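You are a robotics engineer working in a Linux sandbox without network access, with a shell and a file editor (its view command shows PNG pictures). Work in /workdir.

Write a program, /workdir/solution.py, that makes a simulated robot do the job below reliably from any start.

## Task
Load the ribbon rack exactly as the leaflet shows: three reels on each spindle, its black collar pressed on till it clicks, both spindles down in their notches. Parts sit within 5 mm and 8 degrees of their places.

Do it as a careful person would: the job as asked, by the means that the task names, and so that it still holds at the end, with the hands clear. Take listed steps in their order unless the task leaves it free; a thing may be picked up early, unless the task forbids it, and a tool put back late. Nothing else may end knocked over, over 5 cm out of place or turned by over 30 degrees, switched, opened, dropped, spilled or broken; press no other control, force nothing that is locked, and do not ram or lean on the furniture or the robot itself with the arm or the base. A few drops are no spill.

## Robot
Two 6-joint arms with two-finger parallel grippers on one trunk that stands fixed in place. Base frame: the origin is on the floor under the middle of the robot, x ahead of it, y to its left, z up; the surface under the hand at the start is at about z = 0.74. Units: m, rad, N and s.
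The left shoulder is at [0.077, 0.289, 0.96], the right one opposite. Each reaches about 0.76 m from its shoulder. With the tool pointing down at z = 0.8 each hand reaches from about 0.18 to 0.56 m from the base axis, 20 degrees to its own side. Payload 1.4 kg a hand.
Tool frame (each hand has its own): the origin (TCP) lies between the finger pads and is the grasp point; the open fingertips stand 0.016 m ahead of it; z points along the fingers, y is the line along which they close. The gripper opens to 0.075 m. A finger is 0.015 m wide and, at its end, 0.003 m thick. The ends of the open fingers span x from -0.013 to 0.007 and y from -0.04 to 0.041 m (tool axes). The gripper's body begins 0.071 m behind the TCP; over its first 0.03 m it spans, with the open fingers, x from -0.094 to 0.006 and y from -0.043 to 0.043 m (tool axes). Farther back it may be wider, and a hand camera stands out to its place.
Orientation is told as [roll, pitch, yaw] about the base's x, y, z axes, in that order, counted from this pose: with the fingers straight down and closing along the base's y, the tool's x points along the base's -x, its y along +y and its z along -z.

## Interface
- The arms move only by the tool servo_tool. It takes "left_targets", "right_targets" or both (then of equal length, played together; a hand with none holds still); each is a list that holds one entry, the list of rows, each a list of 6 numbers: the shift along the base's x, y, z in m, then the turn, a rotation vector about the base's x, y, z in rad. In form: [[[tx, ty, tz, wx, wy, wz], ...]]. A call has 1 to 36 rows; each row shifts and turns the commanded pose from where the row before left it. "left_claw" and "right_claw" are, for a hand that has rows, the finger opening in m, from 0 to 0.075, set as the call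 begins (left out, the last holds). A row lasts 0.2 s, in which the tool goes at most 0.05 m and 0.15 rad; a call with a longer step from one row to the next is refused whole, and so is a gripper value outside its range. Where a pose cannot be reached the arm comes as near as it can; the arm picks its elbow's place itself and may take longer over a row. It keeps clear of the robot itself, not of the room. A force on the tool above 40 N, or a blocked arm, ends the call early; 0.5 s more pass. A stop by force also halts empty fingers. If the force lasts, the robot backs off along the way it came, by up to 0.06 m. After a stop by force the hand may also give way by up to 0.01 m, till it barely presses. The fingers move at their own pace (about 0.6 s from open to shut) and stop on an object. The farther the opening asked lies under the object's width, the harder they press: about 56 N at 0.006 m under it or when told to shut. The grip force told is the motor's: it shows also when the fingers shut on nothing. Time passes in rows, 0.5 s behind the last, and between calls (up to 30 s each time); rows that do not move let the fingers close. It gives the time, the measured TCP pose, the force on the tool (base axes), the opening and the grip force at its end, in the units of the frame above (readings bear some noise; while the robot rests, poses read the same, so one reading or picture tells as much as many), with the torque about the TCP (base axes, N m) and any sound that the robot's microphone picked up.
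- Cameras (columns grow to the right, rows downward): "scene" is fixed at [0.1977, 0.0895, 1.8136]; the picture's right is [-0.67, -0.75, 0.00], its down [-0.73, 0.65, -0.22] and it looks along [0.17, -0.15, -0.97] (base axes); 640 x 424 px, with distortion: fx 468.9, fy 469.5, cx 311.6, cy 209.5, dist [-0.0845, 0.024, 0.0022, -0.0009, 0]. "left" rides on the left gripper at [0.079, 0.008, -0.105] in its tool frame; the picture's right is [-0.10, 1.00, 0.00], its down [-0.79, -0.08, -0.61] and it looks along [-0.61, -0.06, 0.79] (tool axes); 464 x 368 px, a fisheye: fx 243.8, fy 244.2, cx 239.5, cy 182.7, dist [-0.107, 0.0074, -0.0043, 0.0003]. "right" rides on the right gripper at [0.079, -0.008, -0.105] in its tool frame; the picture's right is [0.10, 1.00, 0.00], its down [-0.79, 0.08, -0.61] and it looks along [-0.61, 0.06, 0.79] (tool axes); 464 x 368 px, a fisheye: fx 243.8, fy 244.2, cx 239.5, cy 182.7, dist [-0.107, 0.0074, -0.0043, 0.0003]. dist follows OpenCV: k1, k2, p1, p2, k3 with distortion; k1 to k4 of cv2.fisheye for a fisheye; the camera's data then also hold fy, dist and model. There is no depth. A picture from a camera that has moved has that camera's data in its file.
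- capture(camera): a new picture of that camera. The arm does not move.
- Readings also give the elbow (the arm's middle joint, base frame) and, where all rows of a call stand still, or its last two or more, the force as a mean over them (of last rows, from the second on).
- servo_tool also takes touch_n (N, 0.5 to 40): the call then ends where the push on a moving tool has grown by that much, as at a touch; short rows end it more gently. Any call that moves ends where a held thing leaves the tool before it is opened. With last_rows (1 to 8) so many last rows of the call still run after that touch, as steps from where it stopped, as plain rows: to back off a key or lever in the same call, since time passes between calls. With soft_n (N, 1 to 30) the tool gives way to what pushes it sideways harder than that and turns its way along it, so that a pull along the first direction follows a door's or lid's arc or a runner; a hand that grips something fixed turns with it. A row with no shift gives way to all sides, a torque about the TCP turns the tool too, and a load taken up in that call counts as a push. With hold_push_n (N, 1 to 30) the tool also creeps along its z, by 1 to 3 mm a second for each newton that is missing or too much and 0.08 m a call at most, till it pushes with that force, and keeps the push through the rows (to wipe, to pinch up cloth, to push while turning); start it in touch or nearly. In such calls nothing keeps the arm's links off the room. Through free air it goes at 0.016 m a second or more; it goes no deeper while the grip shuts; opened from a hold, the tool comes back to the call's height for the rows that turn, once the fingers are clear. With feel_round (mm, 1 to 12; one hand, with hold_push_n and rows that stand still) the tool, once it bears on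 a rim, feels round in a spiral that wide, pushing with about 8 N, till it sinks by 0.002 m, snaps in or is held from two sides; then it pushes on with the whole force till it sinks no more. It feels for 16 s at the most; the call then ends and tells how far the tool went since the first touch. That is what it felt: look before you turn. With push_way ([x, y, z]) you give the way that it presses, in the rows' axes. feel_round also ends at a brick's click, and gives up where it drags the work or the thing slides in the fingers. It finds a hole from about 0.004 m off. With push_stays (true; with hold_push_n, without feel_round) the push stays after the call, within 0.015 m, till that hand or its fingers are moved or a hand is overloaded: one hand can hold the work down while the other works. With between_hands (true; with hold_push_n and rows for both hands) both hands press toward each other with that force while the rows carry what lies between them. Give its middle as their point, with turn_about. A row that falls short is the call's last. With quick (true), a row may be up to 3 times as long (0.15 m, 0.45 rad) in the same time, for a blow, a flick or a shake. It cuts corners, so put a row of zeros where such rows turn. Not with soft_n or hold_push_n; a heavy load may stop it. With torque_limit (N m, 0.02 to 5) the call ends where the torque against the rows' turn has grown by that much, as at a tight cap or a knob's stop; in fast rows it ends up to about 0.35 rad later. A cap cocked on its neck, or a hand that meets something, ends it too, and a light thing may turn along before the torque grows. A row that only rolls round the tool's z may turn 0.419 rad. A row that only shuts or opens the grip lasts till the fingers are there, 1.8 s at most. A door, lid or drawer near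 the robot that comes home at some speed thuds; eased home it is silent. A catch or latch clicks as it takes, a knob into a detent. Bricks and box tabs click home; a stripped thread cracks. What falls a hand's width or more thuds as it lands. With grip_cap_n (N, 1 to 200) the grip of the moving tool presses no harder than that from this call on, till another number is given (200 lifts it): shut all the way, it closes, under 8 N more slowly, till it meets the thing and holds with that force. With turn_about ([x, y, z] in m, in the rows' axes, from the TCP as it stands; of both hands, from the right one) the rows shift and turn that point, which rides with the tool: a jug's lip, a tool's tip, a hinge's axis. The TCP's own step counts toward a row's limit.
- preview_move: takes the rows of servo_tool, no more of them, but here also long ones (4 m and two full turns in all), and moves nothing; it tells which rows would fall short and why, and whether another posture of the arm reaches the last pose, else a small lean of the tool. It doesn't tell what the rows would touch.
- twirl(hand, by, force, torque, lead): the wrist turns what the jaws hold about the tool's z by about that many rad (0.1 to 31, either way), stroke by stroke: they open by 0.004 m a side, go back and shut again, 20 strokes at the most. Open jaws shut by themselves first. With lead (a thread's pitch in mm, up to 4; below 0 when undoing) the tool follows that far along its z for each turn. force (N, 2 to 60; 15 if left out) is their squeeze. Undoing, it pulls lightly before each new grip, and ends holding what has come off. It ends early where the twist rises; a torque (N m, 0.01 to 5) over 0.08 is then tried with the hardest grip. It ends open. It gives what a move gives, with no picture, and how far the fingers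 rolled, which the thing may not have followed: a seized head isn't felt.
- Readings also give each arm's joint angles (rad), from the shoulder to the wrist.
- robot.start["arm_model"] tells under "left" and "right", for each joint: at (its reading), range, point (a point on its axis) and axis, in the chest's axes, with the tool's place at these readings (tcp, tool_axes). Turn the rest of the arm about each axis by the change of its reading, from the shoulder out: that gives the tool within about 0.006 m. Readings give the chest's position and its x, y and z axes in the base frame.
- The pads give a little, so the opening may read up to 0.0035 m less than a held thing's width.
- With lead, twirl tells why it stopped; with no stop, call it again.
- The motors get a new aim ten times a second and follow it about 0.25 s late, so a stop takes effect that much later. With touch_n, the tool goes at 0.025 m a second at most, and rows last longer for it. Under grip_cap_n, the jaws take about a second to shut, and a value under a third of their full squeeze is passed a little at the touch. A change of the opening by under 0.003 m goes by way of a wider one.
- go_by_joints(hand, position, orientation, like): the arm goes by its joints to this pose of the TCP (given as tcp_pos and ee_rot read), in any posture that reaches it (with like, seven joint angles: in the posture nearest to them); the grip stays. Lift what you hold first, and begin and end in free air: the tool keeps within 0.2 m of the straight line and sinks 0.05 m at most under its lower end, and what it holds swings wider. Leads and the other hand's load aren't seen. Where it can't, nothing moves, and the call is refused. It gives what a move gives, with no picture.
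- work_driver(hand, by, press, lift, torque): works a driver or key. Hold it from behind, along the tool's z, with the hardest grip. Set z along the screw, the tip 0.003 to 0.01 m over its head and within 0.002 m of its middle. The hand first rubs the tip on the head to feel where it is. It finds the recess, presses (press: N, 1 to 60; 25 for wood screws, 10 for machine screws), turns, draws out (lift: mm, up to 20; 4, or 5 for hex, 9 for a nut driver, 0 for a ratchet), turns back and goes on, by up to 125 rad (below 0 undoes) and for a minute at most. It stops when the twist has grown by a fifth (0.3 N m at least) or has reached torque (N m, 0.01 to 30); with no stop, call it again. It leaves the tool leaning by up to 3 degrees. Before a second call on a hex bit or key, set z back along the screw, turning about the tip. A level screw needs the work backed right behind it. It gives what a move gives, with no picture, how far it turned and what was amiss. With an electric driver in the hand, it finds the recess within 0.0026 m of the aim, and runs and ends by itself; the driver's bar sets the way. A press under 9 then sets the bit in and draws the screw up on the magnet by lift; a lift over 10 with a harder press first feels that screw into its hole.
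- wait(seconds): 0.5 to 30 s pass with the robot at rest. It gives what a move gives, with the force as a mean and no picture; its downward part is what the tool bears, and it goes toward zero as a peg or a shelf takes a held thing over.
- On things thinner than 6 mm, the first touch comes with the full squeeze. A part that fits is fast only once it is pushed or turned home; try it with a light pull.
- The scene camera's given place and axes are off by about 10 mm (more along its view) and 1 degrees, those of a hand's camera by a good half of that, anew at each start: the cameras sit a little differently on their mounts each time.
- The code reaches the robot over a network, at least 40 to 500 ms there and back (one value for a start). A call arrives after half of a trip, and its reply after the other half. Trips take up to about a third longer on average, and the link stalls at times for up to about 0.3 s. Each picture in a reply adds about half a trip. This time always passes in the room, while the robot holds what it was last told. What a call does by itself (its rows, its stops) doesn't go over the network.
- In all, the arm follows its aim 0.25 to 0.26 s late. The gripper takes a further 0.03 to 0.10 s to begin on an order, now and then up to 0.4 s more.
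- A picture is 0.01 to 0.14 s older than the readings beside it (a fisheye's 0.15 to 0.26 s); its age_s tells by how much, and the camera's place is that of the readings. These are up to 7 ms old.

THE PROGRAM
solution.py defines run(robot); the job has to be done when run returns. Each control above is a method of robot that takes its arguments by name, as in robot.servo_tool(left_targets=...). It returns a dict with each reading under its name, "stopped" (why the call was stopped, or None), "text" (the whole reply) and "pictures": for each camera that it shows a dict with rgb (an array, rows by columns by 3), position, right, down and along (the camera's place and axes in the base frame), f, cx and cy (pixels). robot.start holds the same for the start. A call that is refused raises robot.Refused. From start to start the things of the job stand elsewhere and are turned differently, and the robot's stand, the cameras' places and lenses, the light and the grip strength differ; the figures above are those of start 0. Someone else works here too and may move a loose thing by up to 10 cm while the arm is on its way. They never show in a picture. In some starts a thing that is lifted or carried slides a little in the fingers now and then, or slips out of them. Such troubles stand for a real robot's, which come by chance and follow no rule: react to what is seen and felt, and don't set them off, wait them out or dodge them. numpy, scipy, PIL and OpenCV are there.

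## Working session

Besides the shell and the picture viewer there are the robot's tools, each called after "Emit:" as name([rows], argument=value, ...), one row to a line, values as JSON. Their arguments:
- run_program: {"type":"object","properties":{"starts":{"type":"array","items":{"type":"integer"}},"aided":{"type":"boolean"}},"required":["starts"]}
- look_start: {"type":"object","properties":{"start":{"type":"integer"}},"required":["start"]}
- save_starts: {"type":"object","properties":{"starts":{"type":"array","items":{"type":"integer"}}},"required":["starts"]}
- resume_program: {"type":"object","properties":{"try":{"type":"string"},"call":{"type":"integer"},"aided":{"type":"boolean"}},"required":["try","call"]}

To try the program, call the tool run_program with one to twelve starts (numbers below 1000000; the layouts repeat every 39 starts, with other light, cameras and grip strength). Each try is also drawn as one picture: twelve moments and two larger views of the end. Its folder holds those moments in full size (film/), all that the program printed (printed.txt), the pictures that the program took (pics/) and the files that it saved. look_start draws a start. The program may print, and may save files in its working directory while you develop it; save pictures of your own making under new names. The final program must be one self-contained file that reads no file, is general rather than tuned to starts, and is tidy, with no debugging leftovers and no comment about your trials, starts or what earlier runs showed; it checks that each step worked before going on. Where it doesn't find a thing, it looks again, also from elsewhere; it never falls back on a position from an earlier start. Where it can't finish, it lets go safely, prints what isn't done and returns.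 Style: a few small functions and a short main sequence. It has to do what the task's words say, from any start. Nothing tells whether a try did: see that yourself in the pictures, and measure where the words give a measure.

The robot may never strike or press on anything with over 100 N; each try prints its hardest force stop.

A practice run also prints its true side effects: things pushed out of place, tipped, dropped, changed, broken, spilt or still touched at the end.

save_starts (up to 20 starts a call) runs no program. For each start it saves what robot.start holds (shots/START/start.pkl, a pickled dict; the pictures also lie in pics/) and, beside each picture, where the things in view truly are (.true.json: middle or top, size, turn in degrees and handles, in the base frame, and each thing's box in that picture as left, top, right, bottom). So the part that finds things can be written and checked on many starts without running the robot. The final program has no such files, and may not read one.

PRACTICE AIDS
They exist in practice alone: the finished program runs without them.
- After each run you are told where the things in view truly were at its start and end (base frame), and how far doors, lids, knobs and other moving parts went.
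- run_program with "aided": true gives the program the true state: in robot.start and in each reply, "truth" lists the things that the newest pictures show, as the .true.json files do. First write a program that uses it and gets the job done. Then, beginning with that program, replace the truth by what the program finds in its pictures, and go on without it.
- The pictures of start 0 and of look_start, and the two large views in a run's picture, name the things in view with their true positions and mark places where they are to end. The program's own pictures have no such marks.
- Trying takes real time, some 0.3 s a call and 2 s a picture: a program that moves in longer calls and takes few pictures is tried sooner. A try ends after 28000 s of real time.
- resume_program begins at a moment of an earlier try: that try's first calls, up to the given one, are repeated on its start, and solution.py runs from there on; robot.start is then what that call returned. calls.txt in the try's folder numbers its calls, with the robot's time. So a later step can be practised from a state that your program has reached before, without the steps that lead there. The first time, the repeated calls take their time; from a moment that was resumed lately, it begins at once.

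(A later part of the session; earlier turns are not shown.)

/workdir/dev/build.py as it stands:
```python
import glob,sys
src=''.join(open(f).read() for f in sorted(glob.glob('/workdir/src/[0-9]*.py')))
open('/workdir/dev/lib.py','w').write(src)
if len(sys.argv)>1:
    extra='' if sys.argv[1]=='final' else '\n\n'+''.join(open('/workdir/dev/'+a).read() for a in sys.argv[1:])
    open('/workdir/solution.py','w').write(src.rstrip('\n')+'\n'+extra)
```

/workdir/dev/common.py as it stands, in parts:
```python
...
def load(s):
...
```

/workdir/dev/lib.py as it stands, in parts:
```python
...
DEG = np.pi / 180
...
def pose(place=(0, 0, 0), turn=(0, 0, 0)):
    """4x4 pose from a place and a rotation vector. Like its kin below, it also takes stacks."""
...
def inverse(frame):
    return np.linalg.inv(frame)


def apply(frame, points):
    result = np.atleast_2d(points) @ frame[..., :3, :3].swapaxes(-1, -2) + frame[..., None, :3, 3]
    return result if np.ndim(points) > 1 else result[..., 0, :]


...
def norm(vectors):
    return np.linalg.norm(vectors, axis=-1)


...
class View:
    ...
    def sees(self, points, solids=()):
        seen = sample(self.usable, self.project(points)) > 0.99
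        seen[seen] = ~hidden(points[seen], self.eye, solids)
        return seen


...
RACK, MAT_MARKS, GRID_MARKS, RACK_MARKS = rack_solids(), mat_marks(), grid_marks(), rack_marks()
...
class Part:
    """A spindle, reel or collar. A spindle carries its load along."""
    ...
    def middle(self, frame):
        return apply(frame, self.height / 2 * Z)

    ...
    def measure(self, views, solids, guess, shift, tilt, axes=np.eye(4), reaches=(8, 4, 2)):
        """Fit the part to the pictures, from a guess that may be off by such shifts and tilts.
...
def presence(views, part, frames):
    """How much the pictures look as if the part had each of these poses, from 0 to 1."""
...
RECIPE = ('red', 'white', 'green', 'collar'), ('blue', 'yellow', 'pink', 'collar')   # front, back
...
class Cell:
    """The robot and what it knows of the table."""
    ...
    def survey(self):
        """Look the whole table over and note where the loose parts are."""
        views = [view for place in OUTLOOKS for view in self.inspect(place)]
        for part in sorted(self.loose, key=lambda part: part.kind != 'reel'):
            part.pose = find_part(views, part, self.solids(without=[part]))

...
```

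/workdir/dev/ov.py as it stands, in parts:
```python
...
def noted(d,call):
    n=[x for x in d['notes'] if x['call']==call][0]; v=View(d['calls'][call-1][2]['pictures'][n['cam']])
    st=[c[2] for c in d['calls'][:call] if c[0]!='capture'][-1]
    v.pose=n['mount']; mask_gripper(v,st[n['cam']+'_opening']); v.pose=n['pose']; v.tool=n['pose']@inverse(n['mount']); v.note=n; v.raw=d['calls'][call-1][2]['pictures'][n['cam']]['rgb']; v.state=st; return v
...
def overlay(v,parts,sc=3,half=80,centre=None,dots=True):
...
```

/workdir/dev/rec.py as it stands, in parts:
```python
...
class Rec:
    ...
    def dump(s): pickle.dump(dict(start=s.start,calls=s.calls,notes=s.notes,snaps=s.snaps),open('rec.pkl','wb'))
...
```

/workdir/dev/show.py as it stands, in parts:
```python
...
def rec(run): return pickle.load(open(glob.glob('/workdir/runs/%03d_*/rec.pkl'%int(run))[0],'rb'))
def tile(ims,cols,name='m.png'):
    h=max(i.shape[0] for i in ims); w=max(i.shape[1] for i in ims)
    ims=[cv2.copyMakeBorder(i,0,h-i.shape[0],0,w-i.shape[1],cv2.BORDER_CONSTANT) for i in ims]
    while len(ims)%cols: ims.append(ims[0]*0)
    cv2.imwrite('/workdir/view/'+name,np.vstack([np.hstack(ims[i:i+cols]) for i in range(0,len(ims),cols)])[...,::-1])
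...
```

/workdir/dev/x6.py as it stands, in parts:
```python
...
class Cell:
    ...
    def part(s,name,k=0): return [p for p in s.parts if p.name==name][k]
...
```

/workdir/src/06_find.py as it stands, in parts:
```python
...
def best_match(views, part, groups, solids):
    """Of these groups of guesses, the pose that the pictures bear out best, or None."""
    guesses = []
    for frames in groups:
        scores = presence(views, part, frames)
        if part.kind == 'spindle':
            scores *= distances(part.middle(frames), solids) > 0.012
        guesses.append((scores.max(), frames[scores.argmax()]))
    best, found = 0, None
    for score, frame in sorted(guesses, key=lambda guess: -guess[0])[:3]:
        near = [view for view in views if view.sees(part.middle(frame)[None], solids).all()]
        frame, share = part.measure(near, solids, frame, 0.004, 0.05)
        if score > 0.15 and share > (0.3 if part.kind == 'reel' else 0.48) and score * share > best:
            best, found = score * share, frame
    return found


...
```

Emit:
run_program(starts=[47,48,49,50,51,52,53,54,55,56,57,58], aided=true)

```text
start 47: the program ran to its end; ended at 38 s after 18 calls; force stops 0; side effects: none; picture: runs/017_start47/film.png
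truly, at the start (base frame, m): wooden spindle middle [0.323, -0.164, 0.813], turned 50.0 degrees; red ribbon reel middle [0.395, -0.346, 0.751], turned -149.0 degrees; white ribbon reel middle [0.235, 0.349, 0.76], turned 68.0 degrees; green ribbon reel middle [0.402, 0.271, 0.76], turned 172.0 degrees; wooden spindle middle [0.365, 0.137, 0.813], turned -9.0 degrees; blue ribbon reel middle [0.204, -0.205, 0.76], turned -88.0 degrees; yellow ribbon reel middle [0.207, 0.088, 0.76], turned 178.0 degrees; pink ribbon reel middle [0.384, -0.242, 0.76], turned -105.0 degrees; black collar middle [0.228, 0.186, 0.755], turned -179.0 degrees; black collar middle [0.264, -0.289, 0.755], turned 164.0 degrees; ribbon rack middle [0.36, 0.035, 0.796], turned -90.0 degrees; ribbon project board middle [0.34, 0.035, 0.754], turned -90.0 degrees; ribbon leaflet middle [0.632, 0.103, 0.873], turned -91.0 degrees
truly, at the end (base frame, m): wooden spindle middle [0.323, -0.164, 0.813], turned 50.0 degrees; red ribbon reel middle [0.395, -0.346, 0.751], turned -149.0 degrees; white ribbon reel middle [0.235, 0.349, 0.76], turned 68.0 degrees; green ribbon reel middle [0.402, 0.271, 0.76], turned 172.0 degrees; wooden spindle middle [0.365, 0.137, 0.813], turned -9.0 degrees; blue ribbon reel middle [0.204, -0.205, 0.76], turned -88.0 degrees; yellow ribbon reel middle [0.207, 0.088, 0.76], turned 178.0 degrees; pink ribbon reel middle [0.384, -0.242, 0.76], turned -105.0 degrees; black collar middle [0.228, 0.186, 0.755], turned -179.0 degrees; black collar middle [0.264, -0.289, 0.755], turned 164.0 degrees; ribbon rack middle [0.36, 0.035, 0.796], turned -90.0 degrees; ribbon project board middle [0.34, 0.035, 0.754], turned -90.0 degrees; ribbon leaflet middle [0.632, 0.103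, 0.873], turned -91.0 degrees

start 48: the program ran to its end; ended at 33 s after 18 calls; force stops 0; side effects: none; picture: runs/017_start48/film.png
truly, at the start (base frame, m): wooden spindle middle [0.598, -0.073, 0.804], turned -169.0 degrees; red ribbon reel middle [0.433, -0.344, 0.76], turned 145.0 degrees; white ribbon reel middle [0.56, 0.249, 0.76], turned 6.0 degrees; green ribbon reel middle [0.436, 0.204, 0.76], turned 98.0 degrees; wooden spindle middle [0.604, 0.041, 0.804], turned -166.0 degrees; blue ribbon reel middle [0.385, -0.132, 0.76], turned 15.0 degrees; yellow ribbon reel middle [0.452, 0.374, 0.751], turned 28.0 degrees; pink ribbon reel middle [0.332, -0.331, 0.76], turned -66.0 degrees; black collar middle [0.456, 0.291, 0.755], turned 156.0 degrees; black collar middle [0.557, -0.194, 0.755], turned 84.0 degrees; ribbon rack middle [0.46, -0.015, 0.796], turned -90.0 degrees; ribbon project board middle [0.44, -0.015, 0.754], turned -90.0 degrees
truly, at the end (base frame, m): wooden spindle middle [0.598, -0.073, 0.804], turned -169.0 degrees; red ribbon reel middle [0.433, -0.344, 0.76], turned 145.0 degrees; white ribbon reel middle [0.56, 0.249, 0.76], turned 6.0 degrees; green ribbon reel middle [0.436, 0.204, 0.76], turned 98.0 degrees; wooden spindle middle [0.604, 0.041, 0.804], turned -166.0 degrees; blue ribbon reel middle [0.385, -0.132, 0.76], turned 15.0 degrees; yellow ribbon reel middle [0.452, 0.374, 0.751], turned 28.0 degrees; pink ribbon reel middle [0.332, -0.331, 0.76], turned -66.0 degrees; black collar middle [0.456, 0.291, 0.755], turned 156.0 degrees; black collar middle [0.557, -0.194, 0.755], turned 84.0 degrees; ribbon rack middle [0.46, -0.015, 0.796], turned -90.0 degrees; ribbon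 project board middle [0.44, -0.015, 0.754], turned -90.0 degrees; ribbon leaflet middle [0.769, -0.019, 0.873], turned -84.0 degrees

start 49: the program ran to its end; ended at 32 s after 18 calls; force stops 0; side effects: none; picture: runs/017_start49/film.png
truly, at the start (base frame, m): wooden spindle middle [0.277, 0.334, 0.813], turned -130.0 degrees; red ribbon reel middle [0.299, -0.268, 0.76], turned 167.0 degrees; white ribbon reel middle [0.441, 0.4, 0.756], turned -64.0 degrees; green ribbon reel middle [0.303, 0.244, 0.76], turned 30.0 degrees; wooden spindle middle [0.403, -0.317, 0.804], turned -2.0 degrees; blue ribbon reel middle [0.408, -0.159, 0.76], turned -171.0 degrees; yellow ribbon reel middle [0.473, 0.164, 0.76], turned 108.0 degrees; pink ribbon reel middle [0.498, -0.13, 0.76], turned -158.0 degrees; black collar middle [0.236, 0.015, 0.753], turned 145.0 degrees; black collar middle [0.391, -0.242, 0.755], turned -160.0 degrees; ribbon rack middle [0.41, 0.035, 0.796], turned -90.0 degrees; ribbon project board middle [0.39, 0.035, 0.754], turned -90.0 degrees; ribbon leaflet middle [0.687, 0.141, 0.873], turned -85.0 degrees
truly, at the end (base frame, m): wooden spindle middle [0.277, 0.334, 0.813], turned -130.0 degrees; red ribbon reel middle [0.299, -0.268, 0.76], turned 167.0 degrees; white ribbon reel middle [0.441, 0.4, 0.756], turned -64.0 degrees; green ribbon reel middle [0.303, 0.244, 0.76], turned 30.0 degrees; wooden spindle middle [0.403, -0.317, 0.804], turned -2.0 degrees; blue ribbon reel middle [0.408, -0.159, 0.76], turned -171.0 degrees; yellow ribbon reel middle [0.473, 0.164, 0.76], turned 108.0 degrees; pink ribbon reel middle [0.498, -0.13, 0.76], turned -158.0 degrees; black collar middle [0.236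, 0.015, 0.753], turned 145.0 degrees; black collar middle [0.391, -0.242, 0.755], turned -160.0 degrees; ribbon rack middle [0.41, 0.035, 0.796], turned -90.0 degrees; ribbon project board middle [0.39, 0.035, 0.754], turned -90.0 degrees; ribbon leaflet middle [0.687, 0.141, 0.873], turned -85.0 degrees

start 50: the program ran to its end; ended at 35 s after 18 calls; force stops 0; side effects: none; picture: runs/017_start50/film.png
truly, at the start (base frame, m): wooden spindle middle [0.488, 0.097, 0.813], turned -98.0 degrees; red ribbon reel middle [0.317, -0.163, 0.76], turned 123.0 degrees; white ribbon reel middle [0.279, 0.398, 0.756], turned -126.0 degrees; green ribbon reel middle [0.418, 0.352, 0.76], turned -21.0 degrees; wooden spindle middle [0.486, 0.172, 0.813], turned -155.0 degrees; blue ribbon reel middle [0.498, -0.242, 0.758], turned -93.0 degrees; yellow ribbon reel middle [0.33, 0.275, 0.76], turned -17.0 degrees; pink ribbon reel middle [0.195, -0.1, 0.76], turned 76.0 degrees; black collar middle [0.23, 0.079, 0.755], turned -175.0 degrees; black collar middle [0.389, -0.342, 0.746], turned 1.0 degrees; ribbon rack middle [0.36, 0.035, 0.796], turned -90.0 degrees; ribbon project board middle [0.34, 0.035, 0.754], turned -90.0 degrees
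truly, at the end (base frame, m): wooden spindle middle [0.488, 0.097, 0.813], turned -98.0 degrees; red ribbon reel middle [0.317, -0.163, 0.76], turned 123.0 degrees; white ribbon reel middle [0.279, 0.398, 0.756], turned -126.0 degrees; green ribbon reel middle [0.418, 0.352, 0.76], turned -21.0 degrees; wooden spindle middle [0.486, 0.172, 0.813], turned -155.0 degrees; blue ribbon reel middle [0.498, -0.242, 0.758], turned -93.0 degrees; yellow ribbon reel middle [0.33, 0.275, 0.76], turned -17.0 degrees; pink ribbon reel middle [0.195, -0.1, 0.76], turned 76.0 degrees; black collar middle [0.23, 0.079, 0.755], turned -175.0 degrees; black collar middle [0.389, -0.342, 0.746], turned 1.0 degrees; ribbon rack middle [0.36, 0.035, 0.796], turned -90.0 degrees; ribbon project board middle [0.34, 0.035, 0.754], turned -90.0 degrees; ribbon leaflet middle [0.67, -0.028, 0.873], turned -99.0 degrees

start 51: the program ran to its end; ended at 31 s after 18 calls; force stops 0; side effects: none; picture: runs/017_start51/film.png
truly, at the start (base frame, m): wooden spindle middle [0.243, 0.034, 0.813], turned -6.0 degrees; red ribbon reel middle [0.491, -0.202, 0.76], turned -14.0 degrees; white ribbon reel middle [0.429, 0.208, 0.76], turned 29.0 degrees; green ribbon reel middle [0.411, 0.301, 0.76], turned -95.0 degrees; wooden spindle middle [0.472, -0.32, 0.804], turned 69.0 degrees; blue ribbon reel middle [0.263, -0.21, 0.76], turned 143.0 degrees; yellow ribbon reel middle [0.398, 0.412, 0.751], turned 81.0 degrees; pink ribbon reel middle [0.359, -0.197, 0.76], turned 119.0 degrees; black collar middle [0.311, 0.272, 0.755], turned 24.0 degrees; black collar middle [0.343, -0.064, 0.755], turned 146.0 degrees; ribbon rack middle [0.41, 0.035, 0.796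], turned -90.0 degrees; ribbon project board middle [0.39, 0.035, 0.754], turned -90.0 degrees; ribbon leaflet middle [0.657, 0.023, 0.873], turned -90.0 degrees
truly, at the end (base frame, m): wooden spindle middle [0.243, 0.034, 0.813], turned -6.0 degrees; red ribbon reel middle [0.491, -0.202, 0.76], turned -14.0 degrees; white ribbon reel middle [0.429, 0.208, 0.76], turned 29.0 degrees; green ribbon reel middle [0.411, 0.301, 0.76], turned -95.0 degrees; wooden spindle middle [0.472, -0.32, 0.804], turned 69.0 degrees; blue ribbon reel middle [0.263, -0.21, 0.76], turned 143.0 degrees; yellow ribbon reel middle [0.398, 0.412, 0.751], turned 81.0 degrees; pink ribbon reel middle [0.359, -0.197, 0.76], turned 119.0 degrees; black collar middle [0.311, 0.272, 0.755], turned 24.0 degrees; black collar middle [0.343, -0.064, 0.755], turned 146.0 degrees; ribbon rack middle [0.41, 0.035, 0.796], turned -90.0 degrees; ribbon project board middle [0.39, 0.035, 0.754], turned -90.0 degrees; ribbon leaflet middle [0.657, 0.023, 0.873], turned -90.0 degrees

start 52: the program ran to its end; ended at 41 s after 18 calls; force stops 0; side effects: none; picture: runs/017_start52/film.png
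truly, at the start (base frame, m): wooden spindle middle [0.331, -0.215, 0.813], turned -69.0 degrees; red ribbon reel middle [0.512, -0.216, 0.76], turned -16.0 degrees; white ribbon reel middle [0.261, -0.033, 0.76], turned 31.0 degrees; green ribbon reel middle [0.243, 0.092, 0.76], turned 176.0 degrees; wooden spindle middle [0.276, -0.158, 0.813], turned -177.0 degrees; blue ribbon reel middle [0.427, -0.246, 0.76], turned 12.0 degrees; yellow ribbon reel middle [0.546, -0.052, 0.759], turned -86.0 degrees; pink ribbon reel middle [0.419, -0.411, 0.759], turned 160.0 degrees; black collar middle [0.245, 0.208, 0.755], turned 55.0 degrees; black collar middle [0.521, -0.444, 0.746], turned -169.0 degrees; ribbon rack middle [0.41, -0.065, 0.796], turned -90.0 degrees; ribbon project board middle [0.39, -0.065, 0.754], turned -90.0 degrees; ribbon leaflet middle [0.707, -0.103, 0.873], turned -86.0 degrees
truly, at the end (base frame, m): wooden spindle middle [0.331, -0.215, 0.813], turned -69.0 degrees; red ribbon reel middle [0.512, -0.216, 0.76], turned -16.0 degrees; white ribbon reel middle [0.261, -0.033, 0.76], turned 31.0 degrees; green ribbon reel middle [0.243, 0.092, 0.76], turned 176.0 degrees; wooden spindle middle [0.276, -0.158, 0.813], turned -177.0 degrees; blue ribbon reel middle [0.427, -0.246, 0.76], turned 12.0 degrees; yellow ribbon reel middle [0.546, -0.052, 0.759], turned -86.0 degrees; pink ribbon reel middle [0.419, -0.411, 0.759], turned 160.0 degrees; black collar middle [0.245, 0.208, 0.755], turned 55.0 degrees; black collar middle [0.521, -0.444, 0.746], turned -169.0 degrees; ribbon rack middle [0.41, -0.065, 0.796], turned -90.0 degrees; ribbon project board middle [0.39, -0.065, 0.754], turned -90.0 degrees; ribbon leaflet middle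 [0.707, -0.103, 0.873], turned -86.0 degrees

start 53: the program ran to its end; ended at 38 s after 19 calls; force stops 0; side effects: none; picture: runs/017_start53/film.png
truly, at the start (base frame, m): wooden spindle middle [0.41, -0.111, 0.813], turned -118.0 degrees; red ribbon reel middle [0.515, -0.174, 0.756], turned -101.0 degrees; white ribbon reel middle [0.475, 0.331, 0.76], turned 150.0 degrees; green ribbon reel middle [0.197, 0.372, 0.76], turned 80.0 degrees; wooden spindle middle [0.32, -0.014, 0.813], turned 61.0 degrees; blue ribbon reel middle [0.457, -0.288, 0.751], turned 33.0 degrees; yellow ribbon reel middle [0.478, 0.244, 0.76], turned 144.0 degrees; pink ribbon reel middle [0.283, -0.249, 0.76], turned 0.0 degrees; black collar middle [0.421, -0.055, 0.755], turned 173.0 degrees; black collar middle [0.184, -0.123, 0.753], turned -109.0 degrees; ribbon rack middle [0.36, 0.085, 0.796], turned -90.0 degrees; ribbon project board middle [0.34, 0.085, 0.754], turned -90.0 degrees; ribbon leaflet middle [0.646, 0.149, 0.873], turned -91.0 degrees
truly, at the end (base frame, m): wooden spindle middle [0.41, -0.111, 0.813], turned -118.0 degrees; red ribbon reel middle [0.515, -0.174, 0.756], turned -101.0 degrees; white ribbon reel middle [0.475, 0.331, 0.76], turned 150.0 degrees; green ribbon reel middle [0.197, 0.372, 0.76], turned 80.0 degrees; wooden spindle middle [0.32, -0.014, 0.813], turned 61.0 degrees; blue ribbon reel middle [0.457, -0.288, 0.751], turned 33.0 degrees; yellow ribbon reel middle [0.478, 0.244, 0.76], turned 144.0 degrees; pink ribbon reel middle [0.283, -0.249, 0.76], turned 0.0 degrees; black collar middle [0.421, -0.055, 0.755], turned 173.0 degrees; black collar middle [0.184, -0.123, 0.753], turned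 -109.0 degrees; ribbon rack middle [0.36, 0.085, 0.796], turned -90.0 degrees; ribbon project board middle [0.34, 0.085, 0.754], turned -90.0 degrees; ribbon leaflet middle [0.646, 0.149, 0.873], turned -91.0 degrees

start 54: the program ran to its end; ended at 39 s after 18 calls; force stops 0; side effects: none; picture: runs/017_start54/film.png
truly, at the start (base frame, m): wooden spindle middle [0.301, 0.407, 0.804], turned -63.0 degrees; red ribbon reel middle [0.472, -0.17, 0.76], turned 35.0 degrees; white ribbon reel middle [0.216, 0.261, 0.76], turned -35.0 degrees; green ribbon reel middle [0.332, 0.237, 0.76], turned -71.0 degrees; wooden spindle middle [0.343, -0.162, 0.813], turned 105.0 degrees; blue ribbon reel middle [0.206, -0.258, 0.76], turned -174.0 degrees; yellow ribbon reel middle [0.47, 0.168, 0.76], turned -80.0 degrees; pink ribbon reel middle [0.336, -0.355, 0.751], turned 73.0 degrees; black collar middle [0.205, -0.069, 0.755], turned -11.0 degrees; black collar middle [0.466, -0.078, 0.755], turned 122.0 degrees; ribbon rack middle [0.36, 0.035, 0.796], turned -90.0 degrees; ribbon project board middle [0.34, 0.035, 0.754], turned -90.0 degrees; ribbon leaflet middle [0.669, 0.1, 0.873], turned -82.0 degrees
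truly, at the end (base frame, m): wooden spindle middle [0.301, 0.407, 0.804], turned -63.0 degrees; red ribbon reel middle [0.472, -0.17, 0.76], turned 35.0 degrees; white ribbon reel middle [0.216, 0.261, 0.76], turned -35.0 degrees; green ribbon reel middle [0.332, 0.237, 0.76], turned -71.0 degrees; wooden spindle middle [0.343, -0.162, 0.813], turned 105.0 degrees; blue ribbon reel middle [0.206, -0.258, 0.76], turned -174.0 degrees; yellow ribbon reel middle [0.47, 0.168, 0.76], turned -80.0 degrees; pink ribbon reel middle [0.336, -0.355, 0.751], turned 73.0 degrees; black collar middle [0.205, -0.069, 0.755], turned -11.0 degrees; black collar middle [0.466, -0.078, 0.755], turned 122.0 degrees; ribbon rack middle [0.36, 0.035, 0.796], turned -90.0 degrees; ribbon project board middle [0.34, 0.035, 0.754], turned -90.0 degrees

start 55: the program ran to its end; ended at 33 s after 18 calls; force stops 0; side effects: none; picture: runs/017_start55/film.png
truly, at the start (base frame, m): wooden spindle middle [0.3, -0.023, 0.813], turned -174.0 degrees; red ribbon reel middle [0.37, -0.447, 0.751], turned 155.0 degrees; white ribbon reel middle [0.41, 0.137, 0.76], turned -115.0 degrees; green ribbon reel middle [0.396, 0.266, 0.76], turned -107.0 degrees; wooden spindle middle [0.587, 0.063, 0.813], turned 165.0 degrees; blue ribbon reel middle [0.498, -0.342, 0.76], turned 179.0 degrees; yellow ribbon reel middle [0.518, 0.122, 0.76], turned 20.0 degrees; pink ribbon reel middle [0.332, -0.321, 0.76], turned -87.0 degrees; black collar middle [0.394, 0.063, 0.755], turned 93.0 degrees; black collar middle [0.419, -0.318, 0.755], turned -146.0 degrees; ribbon rack middle [0.46, -0.065, 0.796], turned -90.0 degrees; ribbon project board middle [0.44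, -0.065, 0.754], turned -90.0 degrees
truly, at the end (base frame, m): wooden spindle middle [0.3, -0.023, 0.813], turned -174.0 degrees; red ribbon reel middle [0.37, -0.447, 0.751], turned 155.0 degrees; white ribbon reel middle [0.41, 0.137, 0.76], turned -115.0 degrees; green ribbon reel middle [0.396, 0.266, 0.76], turned -107.0 degrees; wooden spindle middle [0.587, 0.063, 0.813], turned 165.0 degrees; blue ribbon reel middle [0.498, -0.342, 0.76], turned 179.0 degrees; yellow ribbon reel middle [0.518, 0.122, 0.76], turned 20.0 degrees; pink ribbon reel middle [0.332, -0.321, 0.76], turned -87.0 degrees; black collar middle [0.394, 0.063, 0.755], turned 93.0 degrees; black collar middle [0.419, -0.318, 0.755], turned -146.0 degrees; ribbon rack middle [0.46, -0.065, 0.796], turned -90.0 degrees; ribbon project board middle [0.44, -0.065, 0.754], turned -90.0 degrees; ribbon leaflet middle [0.769, -0.058, 0.873], turned -78.0 degrees

start 56: the program ran to its end; ended at 32 s after 18 calls; force stops 0; side effects: none; picture: runs/017_start56/film.png
truly, at the start (base frame, m): wooden spindle middle [0.359, 0.31, 0.813], turned -31.0 degrees; red ribbon reel middle [0.46, -0.044, 0.76], turned 54.0 degrees; white ribbon reel middle [0.247, 0.067, 0.76], turned 112.0 degrees; green ribbon reel middle [0.284, 0.252, 0.76], turned -136.0 degrees; wooden spindle middle [0.481, -0.134, 0.813], turned 42.0 degrees; blue ribbon reel middle [0.513, -0.308, 0.751], turned 42.0 degrees; yellow ribbon reel middle [0.539, 0.264, 0.76], turned -78.0 degrees; pink ribbon reel middle [0.411, -0.169, 0.76], turned 77.0 degrees; black collar middle [0.469, 0.391, 0.755], turned -34.0 degrees; black collar middle [0.553, -0.217, 0.751], turned -155.0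 degrees; ribbon rack middle [0.41, 0.085, 0.796], turned -90.0 degrees; ribbon project board middle [0.39, 0.085, 0.754], turned -90.0 degrees
truly, at the end (base frame, m): wooden spindle middle [0.359, 0.31, 0.813], turned -31.0 degrees; red ribbon reel middle [0.46, -0.044, 0.76], turned 54.0 degrees; white ribbon reel middle [0.247, 0.067, 0.76], turned 112.0 degrees; green ribbon reel middle [0.284, 0.252, 0.76], turned -136.0 degrees; wooden spindle middle [0.481, -0.134, 0.813], turned 42.0 degrees; blue ribbon reel middle [0.513, -0.308, 0.751], turned 42.0 degrees; yellow ribbon reel middle [0.539, 0.264, 0.76], turned -78.0 degrees; pink ribbon reel middle [0.411, -0.169, 0.76], turned 77.0 degrees; black collar middle [0.469, 0.391, 0.755], turned -34.0 degrees; black collar middle [0.553, -0.217, 0.751], turned -155.0 degrees; ribbon rack middle [0.41, 0.085, 0.796], turned -90.0 degrees; ribbon project board middle [0.39, 0.085, 0.754], turned -90.0 degrees

start 57: the program ran to its end; ended at 45 s after 19 calls; force stops 0; side effects: none; picture: runs/017_start57/film.png
truly, at the start (base frame, m): wooden spindle middle [0.322, 0.134, 0.813], turned 146.0 degrees; red ribbon reel middle [0.738, -0.035, 0.76], turned 114.0 degrees; white ribbon reel middle [0.462, 0.201, 0.76], turned -67.0 degrees; green ribbon reel middle [0.25, 0.168, 0.76], turned -42.0 degrees; wooden spindle middle [0.496, -0.172, 0.804], turned 135.0 degrees; blue ribbon reel middle [0.679, -0.151, 0.76], turned -163.0 degrees; yellow ribbon reel middle [0.327, 0.047, 0.76], turned -26.0 degrees; pink ribbon reel middle [0.793, -0.146, 0.758], turned -146.0 degrees; black collar middle [0.537, -0.05, 0.755], turned 47.0 degrees; black collar middle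 [0.606, -0.252, 0.755], turned 45.0 degrees; ribbon rack middle [0.513, 0.067, 0.796], turned -45.0 degrees; ribbon project board middle [0.499, 0.053, 0.754], turned -45.0 degrees; ribbon leaflet middle [0.651, 0.34, 0.873], turned -57.0 degrees
truly, at the end (base frame, m): wooden spindle middle [0.322, 0.134, 0.813], turned 146.0 degrees; red ribbon reel middle [0.738, -0.035, 0.76], turned 114.0 degrees; white ribbon reel middle [0.462, 0.201, 0.76], turned -67.0 degrees; green ribbon reel middle [0.25, 0.168, 0.76], turned -42.0 degrees; wooden spindle middle [0.496, -0.172, 0.804], turned 135.0 degrees; blue ribbon reel middle [0.679, -0.151, 0.76], turned -163.0 degrees; yellow ribbon reel middle [0.327, 0.047, 0.76], turned -26.0 degrees; pink ribbon reel middle [0.793, -0.146, 0.758], turned -146.0 degrees; black collar middle [0.537, -0.05, 0.755], turned 47.0 degrees; black collar middle [0.606, -0.252, 0.755], turned 45.0 degrees; ribbon rack middle [0.513, 0.067, 0.796], turned -45.0 degrees; ribbon project board middle [0.499, 0.053, 0.754], turned -45.0 degrees; ribbon leaflet middle [0.651, 0.34, 0.873], turned -57.0 degrees

start 58: the program ran to its end; ended at 30 s after 17 calls; force stops 0; side effects: none; picture: runs/017_start58/film.png
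truly, at the start (base frame, m): wooden spindle middle [0.278, -0.088, 0.813], turned 144.0 degrees; red ribbon reel middle [0.407, -0.251, 0.76], turned -75.0 degrees; white ribbon reel middle [0.438, 0.098, 0.76], turned 3.0 degrees; green ribbon reel middle [0.431, 0.177, 0.76], turned 154.0 degrees; wooden spindle middle [0.301, -0.326, 0.813], turned -117.0 degrees; blue ribbon reel middle [0.303, -0.17, 0.76], turned 28.0 degrees; yellow ribbon reel middle [0.53, 0.166, 0.76], turned 101.0 degrees; pink ribbon reel middle [0.465, -0.394, 0.751], turned -50.0 degrees; black collar middle [0.262, 0.291, 0.755], turned 40.0 degrees; black collar middle [0.545, -0.13, 0.753], turned -37.0 degrees
truly, at the end (base frame, m): wooden spindle middle [0.278, -0.088, 0.813], turned 144.0 degrees; red ribbon reel middle [0.407, -0.251, 0.76], turned -75.0 degrees; white ribbon reel middle [0.438, 0.098, 0.76], turned 3.0 degrees; green ribbon reel middle [0.431, 0.177, 0.76], turned 154.0 degrees; wooden spindle middle [0.301, -0.326, 0.813], turned -117.0 degrees; blue ribbon reel middle [0.303, -0.17, 0.76], turned 28.0 degrees; yellow ribbon reel middle [0.53, 0.166, 0.76], turned 101.0 degrees; pink ribbon reel middle [0.465, -0.394, 0.751], turned -50.0 degrees; black collar middle [0.262, 0.291, 0.755], turned 40.0 degrees; black collar middle [0.545, -0.13, 0.753], turned -37.0 degrees; ribbon rack middle [0.41, -0.015, 0.796], turned -90.0 degrees; ribbon project board middle [0.39, -0.015, 0.754], turned -90.0 degrees; ribbon leaflet middle [0.729, -0.01, 0.873], turned -92.0 degrees
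```

```bash
cd /workdir; free -m; du -sh runs; df -h . | tail -1; python3 - <<'E'
import pickle
d=pickle.load(open('/workdir/runs/017_start47/rec.pkl','rb'))
print(d['start'].keys()); print(d['start']['truth'][:2]); print(d['calls'][1][2].keys(), len(d['calls'][1][2]['truth']), len(d['calls'][0][2].get('truth',[])))
E
```

```text
               total        used        free      shared  buff/cache   available
Mem:            3987         345        3367          13         497        3642
Swap:              0           0           0
494M	runs
/dev/vda        252G  2.7G   79G   4% /
dict_keys(['stopped', 'text', 'time', 'left_tcp_pos', 'left_ee_rot', 'left_ft_force', 'left_ft_torque', 'left_opening', 'left_gripper_force', 'left_joint angles', 'left_elbow', 'right_tcp_pos', 'right_ee_rot', 'right_ft_force', 'right_ft_torque', 'right_opening', 'right_gripper_force', 'right_joint angles', 'right_elbow', 'chest position', 'chest axes', 'truth', 'pictures', 'arm_model'])
[{'name': 'wooden spindle', 'centre': [0.323, -0.164, 0.813], 'size': [0.031, 0.031, 0.128], 'yaw': 50.0, 'tilt': 0, 'foot_top_z': [0.749, 0.877]}, {'name': 'red ribbon reel', 'centre': [0.395, -0.346, 0.751], 'size': [0.054, 0.054, 0.022], 'yaw': -149.0, 'tilt': 0, 'foot_top_z': [0.74, 0.762]}]
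dict_keys(['stopped', 'text', 'time', 'left_tcp_pos', 'left_ee_rot', 'left_ft_force', 'left_ft_torque', 'left_opening', 'left_gripper_force', 'left_joint angles', 'left_elbow', 'right_tcp_pos', 'right_ee_rot', 'right_ft_force', 'right_ft_torque', 'right_opening', 'right_gripper_force', 'right_joint angles', 'right_elbow', "left joints allow a turn about the tool's z of", 'chest position', 'chest axes', 'truth', 'pictures']) 12 13
```

```bash
cd /workdir && cat > dev/t_surv.py <<'E'
"""finder on recorded surveys: t_surv.py "glob" [verbose names]"""
import sys,glob,time,pickle; sys.path.insert(0,'/workdir/dev')
import lib
from ov import *
np.set_printoptions(precision=0,suppress=True,linewidth=200)
def truths(d,upto=20):
    T={}
    for r in [d['start']]+[c[2] for c in d['calls'][:upto]]:
        for t in r.get('truth',[]): T.setdefault((t['name'],tuple(np.round(t['centre'],2))),t)
    T=list(T.values()); b=[t for t in T if 'board' in t['name']][0]
    B=pose((*b['centre'][:2],.749),(b['yaw']+90)*DEG*Z); out=[]
    for t in T:
        n=t['name'].split(); n='spindle' if 'spindle' in n else 'collar' if 'collar' in n else n[0] if 'reel' in n else None
        if n: out.append((n,apply(inverse(B),np.array(t['centre'])),t['tilt']))
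    return B,out
def survey_views(d):
    V=[]
    for n in d['notes']:
        if n['call']>0 and len(V)<8 and d['calls'][n['call']-1][0]=='capture' and n['pose'][2,3]>.2 and n['call']<21: V.append(noted(d,n['call']))
    return V
def load(path):
    d=pickle.load(open(path+'/rec.pkl','rb')); return (survey_views(d),*truths(d))
if __name__=='__main__':
  verbose=sys.argv[2].split(',') if len(sys.argv)>2 else []
  for path in sorted(glob.glob('/workdir/runs/'+sys.argv[1])):
    V,B,T=load(path); c=object.__new__(Cell); c.furniture=RACK; c.spindles=[]
    c.loose=[Part(name) for names in RECIPE for name in ('spindle',*names)]; t=time.time(); it=iter(V); c.inspect=lambda p:[v for v in [next(it,None)] if v]
    log=[]; old=Part.measure
    def m(s,views,solids,guess,*a,**k):
        r=old(s,views,solids,guess,*a,**k); log.append((s,len(views),presence(V,s,guess[None])[0],r)); return r
    Part.measure=m; c.survey(); Part.measure=old; t=time.time()-t; out=[]
    err=lambda p,f:min([1e3*norm(p.middle(f)-x) for n,x,_ in T if n==p.name]+[999])
    for p in c.loose:
        e=None if p.pose is None else err(p,p.pose)
        if e is None or e>5: out.append('%s %s'%(p.name,e and round(e)))
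        if e is None or e>5 or p.name in verbose: out.append('\n      ['+' | '.join('v%d p%.2f s%.2f e%.0f'%(n,sc,r[1],err(p,r[0])) for s,n,sc,r in log if s is p)+'] '+str([(x*1e3,tl) for n,x,tl in T if n==p.name])+'\n')
    good=[(sc,r[1],s.name) for s,n,sc,r in log if s.pose is not None and r[0] is s.pose]; bad=[(sc*r[1],sc,r[1],s.name) for s,n,sc,r in log if err(s,r[0])>12]
    print(path[-11:],len(V),'%.1fs'%t,'weakest p %.2f %.2f %s'%min(good),'s %.2f %.2f %s'%min(good,key=lambda g:g[1]),'| best false %.2f p%.2f s%.2f %s'%max(bad+[(0,0,0,'')]),*out,flush=True)
E
python3 dev/build.py; python3 dev/t_surv.py "01[67]*"
```

```text
016_start41 8 6.8s weakest p 0.59 0.82 spindle s 0.97 0.75 pink | best false 0.25 p0.46 s0.54 collar white None 
      [v7 p0.64 s0.25 e587 | v5 p0.60 s0.16 e415 | v6 p0.59 s0.24 e352] [(array([-109.,  241.,   11.]), 0)]

016_start42 8 14.0s weakest p 0.38 0.68 spindle s 0.87 0.67 yellow | best false 0.18 p0.46 s0.40 collar white None 
      [v5 p0.68 s0.24 e411 | v6 p0.60 s0.22 e567 | v6 p0.52 s0.25 e348] [(array([-89., 344.,  10.]), 19)]
 spindle None 
      [v6 p0.76 s0.43 e9 | v6 p0.44 s0.22 e71 | v4 p0.34 s0.32 e28 | v6 p0.58 s0.28 e82 | v7 p0.55 s0.26 e76 | v1 p0.47 s0.14 e65] [(array([ 129., -103.,   64.]), 0), (array([  50., -377.,   55.]), 0)]

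016_start43 8 7.2s weakest p 0.35 0.91 blue s 0.97 0.71 pink | best false 0.17 p0.42 s0.41 collar
016_start44 8 14.0s weakest p 0.66 0.70 spindle s 0.93 0.65 pink | best false 0.24 p0.53 s0.44 collar spindle None 
      [v7 p0.31 s0.23 e59 | v7 p0.31 s0.21 e60 | v3 p0.29 s0.14 e251 | v7 p0.48 s0.37 e6 | v7 p0.45 s0.29 e32 | v6 p0.40 s0.21 e78] [(array([-89., 288.,  64.]), 0), (array([ 245., -259.,    2.]), 97)]

016_start45 8 7.2s weakest p 0.39 0.78 green s 0.60 0.52 spindle | best false 0.16 p0.55 s0.30 white white None 
      [v5 p0.56 s0.24 e407 | v5 p0.55 s0.30 e551 | v6 p0.54 s0.17 e326] [(array([-90., 143.,  11.]), 0)]
 collar None 
      [v5 p0.82 s0.39 e6 | v6 p0.54 s0.20 e181 | v4 p0.46 s0.25 e185] [(array([  70., -149.,    6.]), 0), (array([154., -86.,   5.]), 35)]

016_start46 8 12.4s weakest p 0.64 0.84 yellow s 0.94 0.68 white | best false 0.23 p0.49 s0.46 collar spindle None 
      [v4 p0.38 s0.30 e28 | v7 p0.27 s0.13 e256 | v6 p0.20 s0.20 e390 | v2 p0.50 s0.39 e60 | v3 p0.31 s0.06 e270 | v6 p0.31 s0.21 e445] [(array([-119.,   59.,   64.]), 0), (array([-156., -276.,   55.]), 0)]

017_start47 8 8.2s weakest p 0.39 0.57 collar s 0.39 0.57 collar | best false 0.22 p0.39 s0.57 collar white None 
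      [v5 p0.63 s0.26 e421 | v4 p0.62 s0.24 e375 | v8 p0.59 s0.28 e521] [(array([-105.,  314.,   11.]), 0)]
 collar 146 
      [v3 p0.46 s0.30 e150 | v4 p0.43 s0.33 e148 | v3 p0.39 s0.57 e146] [(array([-112.,  151.,    6.]), 0), (array([ -76., -324.,    6.]), 0)]

017_start48 8 7.5s weakest p 0.54 0.83 red s 0.64 0.79 yellow | best false 0.14 p0.66 s0.22 white
017_start49 8 6.7s weakest p 0.47 0.69 spindle s 0.47 0.69 spindle | best false 0.20 p0.46 s0.44 collar
017_start50 8 6.7s weakest p 0.60 0.82 spindle s 0.92 0.75 blue | best false 0.16 p0.61 s0.26 white white None 
      [v7 p0.61 s0.26 e648 | v6 p0.55 s0.29 e543 | v5 p0.53 s0.26 e414] [(array([-61., 363.,   7.]), 11)]

017_start51 8 8.2s weakest p 0.48 0.67 spindle s 0.59 0.65 yellow | best false 0.15 p0.57 s0.27 white
017_start52 8 7.2s weakest p 0.58 0.77 spindle s 0.75 0.61 yellow | best false 0.19 p0.41 s0.46 collar
017_start53 8 7.2s weakest p 0.40 0.77 green s 0.57 0.64 red | best false 0.23 p0.56 s0.42 collar
017_start54 8 11.2s weakest p 0.32 0.72 pink s 0.63 0.34 white | best false 0.21 p0.63 s0.34 white white 539 
      [v5 p0.63 s0.34 e539 | v4 p0.57 s0.24 e397 | v5 p0.54 s0.26 e348] [(array([-124.,  226.,   11.]), 0)]
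 spindle None 
      [v4 p0.53 s0.41 e7 | v3 p0.39 s0.36 e23 | v3 p0.24 s0.35 e363 | v4 p0.38 s0.25 e72 | v4 p0.34 s0.28 e380 | v4 p0.34 s0.27 e380] [(array([-39., 372.,  55.]), 0), (array([   3., -197.,   64.]), 0)]

017_start55 8 13.0s weakest p 0.32 0.62 red s 0.32 0.62 red | best false 0.17 p0.52 s0.33 spindle spindle None 
      [v7 p0.66 s0.44 e10 | v7 p0.65 s0.45 e5 | v7 p0.49 s0.35 e23 | v7 p0.52 s0.33 e73 | v6 p0.50 s0.31 e70 | v8 p0.47 s0.27 e62] [(array([-140.,   42.,   64.]), 0), (array([147., 128.,  64.]), 0)]

017_start56 8 7.8s weakest p 0.41 0.83 spindle s 0.75 0.74 green | best false 0.19 p0.37 s0.50 collar
017_start57 8 8.7s weakest p 0.34 0.76 green s 0.74 0.71 red | best false 0.14 p0.42 s0.34 spindle pink None 
      [v4 p0.45 s0.21 e34 | v6 p0.26 s0.12 e366 | v6 p0.21 s0.10 e382] [(array([  67., -349.,    9.]), 16)]

017_start58 8 6.2s weakest p 0.33 0.60 spindle s 0.33 0.60 spindle | best false 0.20 p0.33 s0.60 spindle spindle 17 
      [v3 p0.33 s0.60 e17 | v4 p0.26 s0.31 e405 | v4 p0.23 s0.33 e360] [(array([-112.,  -73.,   64.]), 0), (array([ -89., -311.,   64.]), 0)]
 collar None 
      [v7 p0.85 s0.48 e6 | v3 p0.45 s0.24 e211 | v3 p0.42 s0.35 e186] [(array([-128.,  306.,    6.]), 0), (array([ 155., -115.,    4.]), 30)]
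```

```bash
cd /workdir && python3 - <<'E'
s=open('dev/t_surv.py').read()
s=s.replace("""    d=pickle.load(open(path+'/rec.pkl','rb')); return (survey_views(d),*truths(d))""","""    d=pickle.load(open(path+'/rec.pkl','rb')); V=survey_views(d)
    if not os.path.exists(path+'/furn.pkl'):
        class R: start=d['start']
        pickle.dump(Cell(R).furniture,open(path+'/furn.pkl','wb'))
    V[0].furniture=pickle.load(open(path+'/furn.pkl','rb')); return (V,*truths(d))""").replace("c.furniture=RACK","c.furniture=V[0].furniture").replace("import sys,glob","import os,sys,glob")
s=s.replace("for path in sorted(glob.glob('/workdir/runs/'+sys.argv[1])):","for path in sorted(p for g in sys.argv[1].split(',') for p in glob.glob('/workdir/runs/'+g)):")
open('dev/t_surv.py','w').write(s)
E
cat > dev/crop.py <<'E'
"""crop.py cols run:x,y,z ... : the survey views of a board place (mm), nearest three"""
import sys; sys.path.insert(0,'/workdir/dev')
from t_surv import *
ims=[]
for a in sys.argv[2:]:
    r,p=a.split(':'); p=np.array(eval(p))/1e3; V,B,T=load(glob.glob('/workdir/runs/'+r)[0])
    for v in sorted([v for v in V if v.sees(p[None],RACK)[0]],key=lambda v:norm(v.eye-p))[:3]:
        im=overlay(v,[],3,40,p); cv2.putText(im,r[-2:],(3,14),0,.5,(255,255,0),1); cv2.circle(im,(120,120),2,(0,255,0),-1); ims.append(im)
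tile(ims,int(sys.argv[1]))
E
python3 dev/crop.py 6 "01[67]*45:154,-86,5" "01[67]*58:155,-115,4" "01[67]*42:129,-103,64" "01[67]*46:-156,-276,55" "01[67]*55:147,128,64" "01[67]*44:245,-259,2" "01[67]*57:67,-349,9" "01[67]*47:-76,-324,6"
```

```text
(no output)
```

View /workdir/view/m.png

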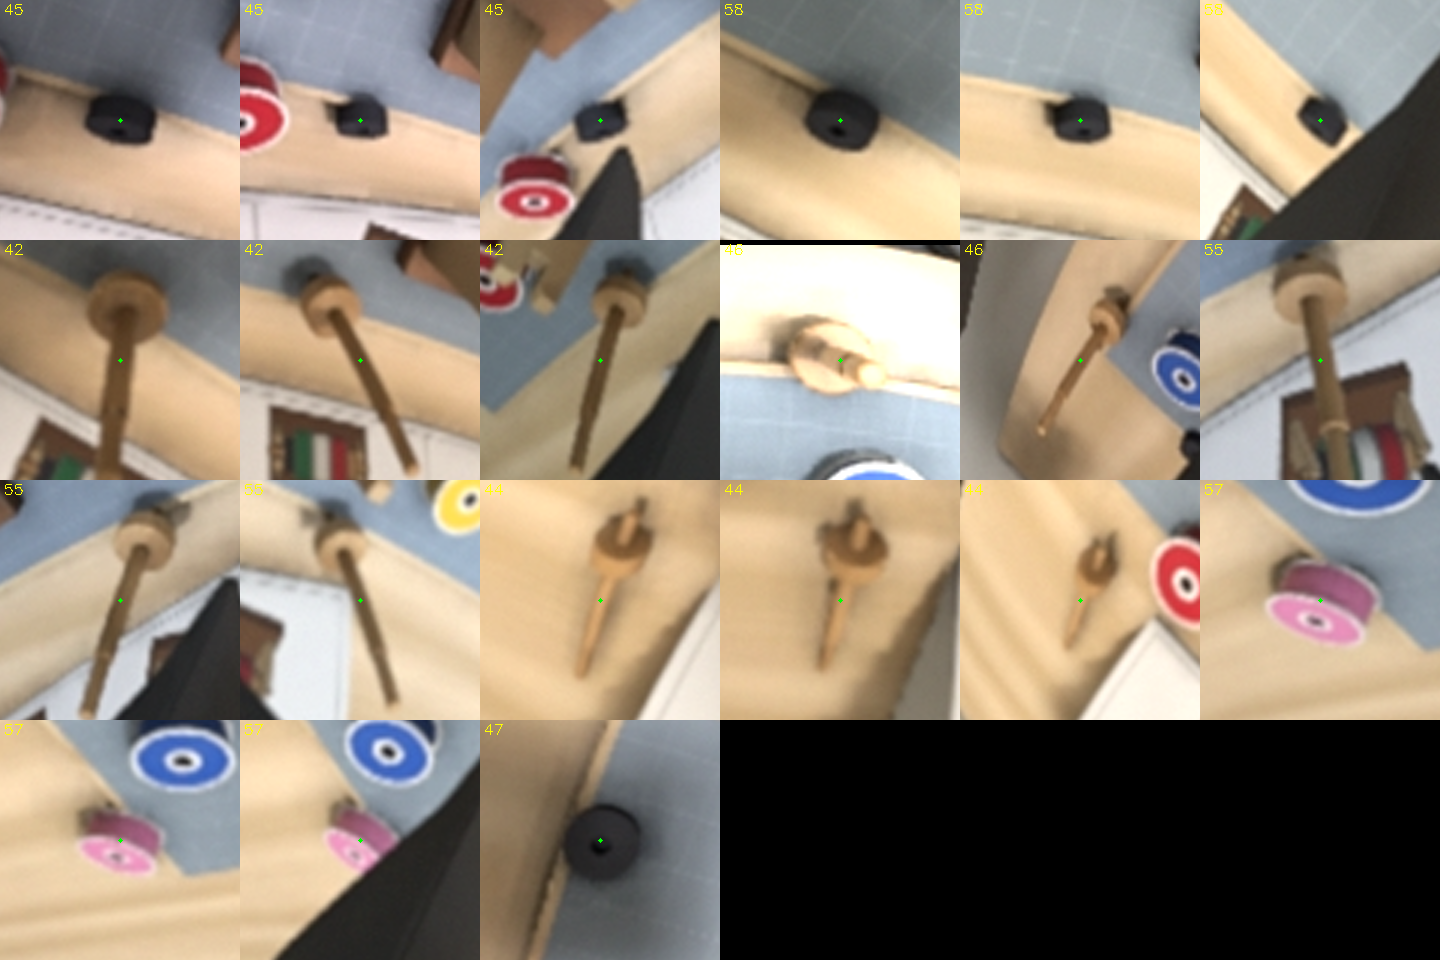

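```bash
cd /workdir && python3 - <<'E'
def sub(f,a,b,n=1):
    s=open('/workdir/src/'+f).read(); assert s.count(a)>=1,(f,a); open('/workdir/src/'+f,'w').write(s.replace(a,b,n))
sub('06_find.py',"""    best, found = 0, None
    for score, frame in sorted(guesses, key=lambda guess: -guess[0])[:3]:
        near = [view for view in views if view.sees(part.middle(frame)[None], solids).all()]
        frame, share = part.measure(near, solids, frame, 0.004, 0.05)
        if score > 0.15 and share > (0.3 if part.kind == 'reel' else 0.48) and score * share > best:
            best, found = score * share, frame
    return found
""","""    best, found = 0.2, None
    for score, frame in sorted(guesses, key=lambda guess: -guess[0])[:6]:
        if score > 0.12 and best < 0.45:
            middle = part.middle(frame)
            near = [view for view in views if view.sees(middle[None], solids)[0]]
            near = sorted(near, key=lambda view: norm(view.eye - middle))[:3]
            frame = part.measure(near, solids, frame, 0.006, 0.06, reaches=(14, 8))[0]
            frame, share = part.measure(near, solids, frame, 0.004, 0.1)
            score = share * presence(views, part, frame[None])[0] ** 0.5
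            if share > 0.45 and score > best:
                best, found = score, frame
    return found
""")
s=open('dev/t_surv.py').read()
s=s.replace("log.append((s,len(views),presence(V,s,guess[None])[0],r)); return r","k or log.append((s,len(views),presence(V,s,r[0][None])[0],r)); return r").replace("bad=[(sc*r[1]","bad=[(sc**.5*r[1]")
open('dev/t_surv.py','w').write(s)
E
python3 dev/build.py; python3 dev/t_surv.py "01[67]*"
```

```text
016_start41 8 5.1s weakest p 0.59 0.79 spindle s 0.98 0.70 collar | best false 0.00 p0.00 s0.00 
016_start42 8 5.4s weakest p 0.45 0.70 spindle s 0.80 0.68 pink | best false 0.11 p0.34 s0.18 white white None 
      [v3 p0.41 s0.15 e349 | v3 p0.29 s0.19 e425 | v3 p0.34 s0.18 e409 | v3 p0.35 s0.09 e561 | v3 p0.23 s0.09 e285] [(array([-89., 344.,  10.]), 19)]

016_start43 8 4.8s weakest p 0.34 0.89 blue s 0.87 0.71 collar | best false 0.00 p0.00 s0.00 
016_start44 8 13.4s weakest p 0.42 0.45 spindle s 0.42 0.45 spindle | best false 0.22 p0.32 s0.38 spindle spindle 10 
      [v3 p0.32 s0.38 e47 | v3 p0.32 s0.38 e47 | v3 p0.24 s0.27 e78 | v3 p0.19 s0.21 e264 | v3 p0.19 s0.17 e156 | v3 p0.24 s0.24 e275 | v3 p0.42 s0.45 e10 | v3 p0.31 s0.22 e37 | v3 p0.31 s0.14 e45 | v3 p0.35 s0.23 e31 | v3 p0.23 s0.12 e271 | v3 p0.25 s0.10 e259] [(array([-89., 288.,  64.]), 0), (array([ 245., -259.,    2.]), 97)]

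016_start45 8 4.8s weakest p 0.37 0.77 green s 0.58 0.61 spindle | best false 0.17 p0.44 s0.26 collar collar None 
      [v3 p0.71 s0.41 e3 | v3 p0.38 s0.26 e180 | v3 p0.44 s0.26 e178 | v3 p0.33 s0.14 e188 | v3 p0.24 s0.22 e274] [(array([  70., -149.,    6.]), 0), (array([154., -86.,   5.]), 35)]

016_start46 8 4.6s weakest p 0.62 0.69 spindle s 0.86 0.69 collar | best false 0.00 p0.00 s0.00  spindle 7 
      [v2 p0.62 s0.69 e7] [(array([-119.,   59.,   64.]), 0), (array([-156., -276.,   55.]), 0)]

017_start47 8 5.1s weakest p 0.47 0.61 collar s 0.47 0.61 collar | best false 0.42 p0.47 s0.61 collar collar 147 
      [v3 p0.05 s0.60 e135 | v3 p0.10 s0.57 e145 | v3 p0.47 s0.61 e147 | v3 p0.22 s0.16 e128 | v3 p0.25 s0.15 e91] [(array([-112.,  151.,    6.]), 0), (array([ -76., -324.,    6.]), 0)]

017_start48 8 4.6s weakest p 0.40 0.87 red s 0.94 0.75 collar | best false 0.00 p0.00 s0.00 
017_start49 8 5.1s weakest p 0.47 0.57 spindle s 0.47 0.57 spindle | best false 0.16 p0.21 s0.35 spindle
017_start50 8 4.0s weakest p 0.61 0.83 spindle s 0.70 0.57 white | best false 0.00 p0.00 s0.00 
017_start51 8 3.7s weakest p 0.50 0.69 spindle s 0.50 0.69 spindle | best false 0.00 p0.00 s0.00 
017_start52 8 3.5s weakest p 0.60 0.75 spindle s 0.73 0.71 yellow | best false 0.00 p0.00 s0.00  collar 5 
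      [v3 p0.89 s0.74 e5] [(array([-145.,  273.,    6.]), 0), (array([ 131., -379.,   -3.]), 0)]

017_start53 8 3.9s weakest p 0.39 0.71 green s 0.39 0.71 green | best false 0.00 p0.00 s0.00 
017_start54 8 4.7s weakest p 0.32 0.72 pink s 0.58 0.58 spindle | best false 0.34 p0.51 s0.48 spindle spindle 10 
      [v3 p0.58 s0.58 e11 | v3 p0.49 s0.63 e9 | v2 p0.62 s0.68 e10] [(array([-39., 372.,  55.]), 0), (array([   3., -197.,   64.]), 0)]
 spindle 11 
      [v3 p0.58 s0.58 e11 | v3 p0.51 s0.48 e13 | v3 p0.17 s0.15 e289 | v3 p0.12 s0.14 e110 | v3 p0.11 s0.24 e281 | v3 p0.11 s0.16 e155] [(array([-39., 372.,  55.]), 0), (array([   3., -197.,   64.]), 0)]

017_start55 8 3.5s weakest p 0.27 0.61 red s 0.27 0.61 red | best false 0.00 p0.00 s0.00 
017_start56 8 3.7s weakest p 0.41 0.81 blue s 0.97 0.73 white | best false 0.05 p0.33 s0.09 spindle
017_start57 8 3.5s weakest p 0.33 0.76 green s 0.74 0.72 red | best false 0.12 p0.40 s0.19 pink pink None 
      [v3 p0.40 s0.19 e27] [(array([  67., -349.,    9.]), 16)]

017_start58 8 4.9s weakest p 0.41 0.59 spindle s 0.81 0.49 collar | best false 0.38 p0.41 s0.59 spindle spindle 21 
      [v2 p0.40 s0.51 e3 | v3 p0.41 s0.59 e21 | v3 p0.08 s0.29 e367 | v3 p0.51 s0.44 e20 | v3 p0.21 s0.24 e193 | v3 p0.19 s0.13 e250] [(array([-112.,  -73.,   64.]), 0), (array([ -89., -311.,   64.]), 0)]
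 collar 8 
      [v3 p0.81 s0.49 e8 | v3 p0.41 s0.27 e204 | v3 p0.42 s0.38 e188 | v3 p0.34 s0.27 e223 | v3 p0.15 s0.20 e260] [(array([-128.,  306.,    6.]), 0), (array([ 155., -115.,    4.]), 30)]
```

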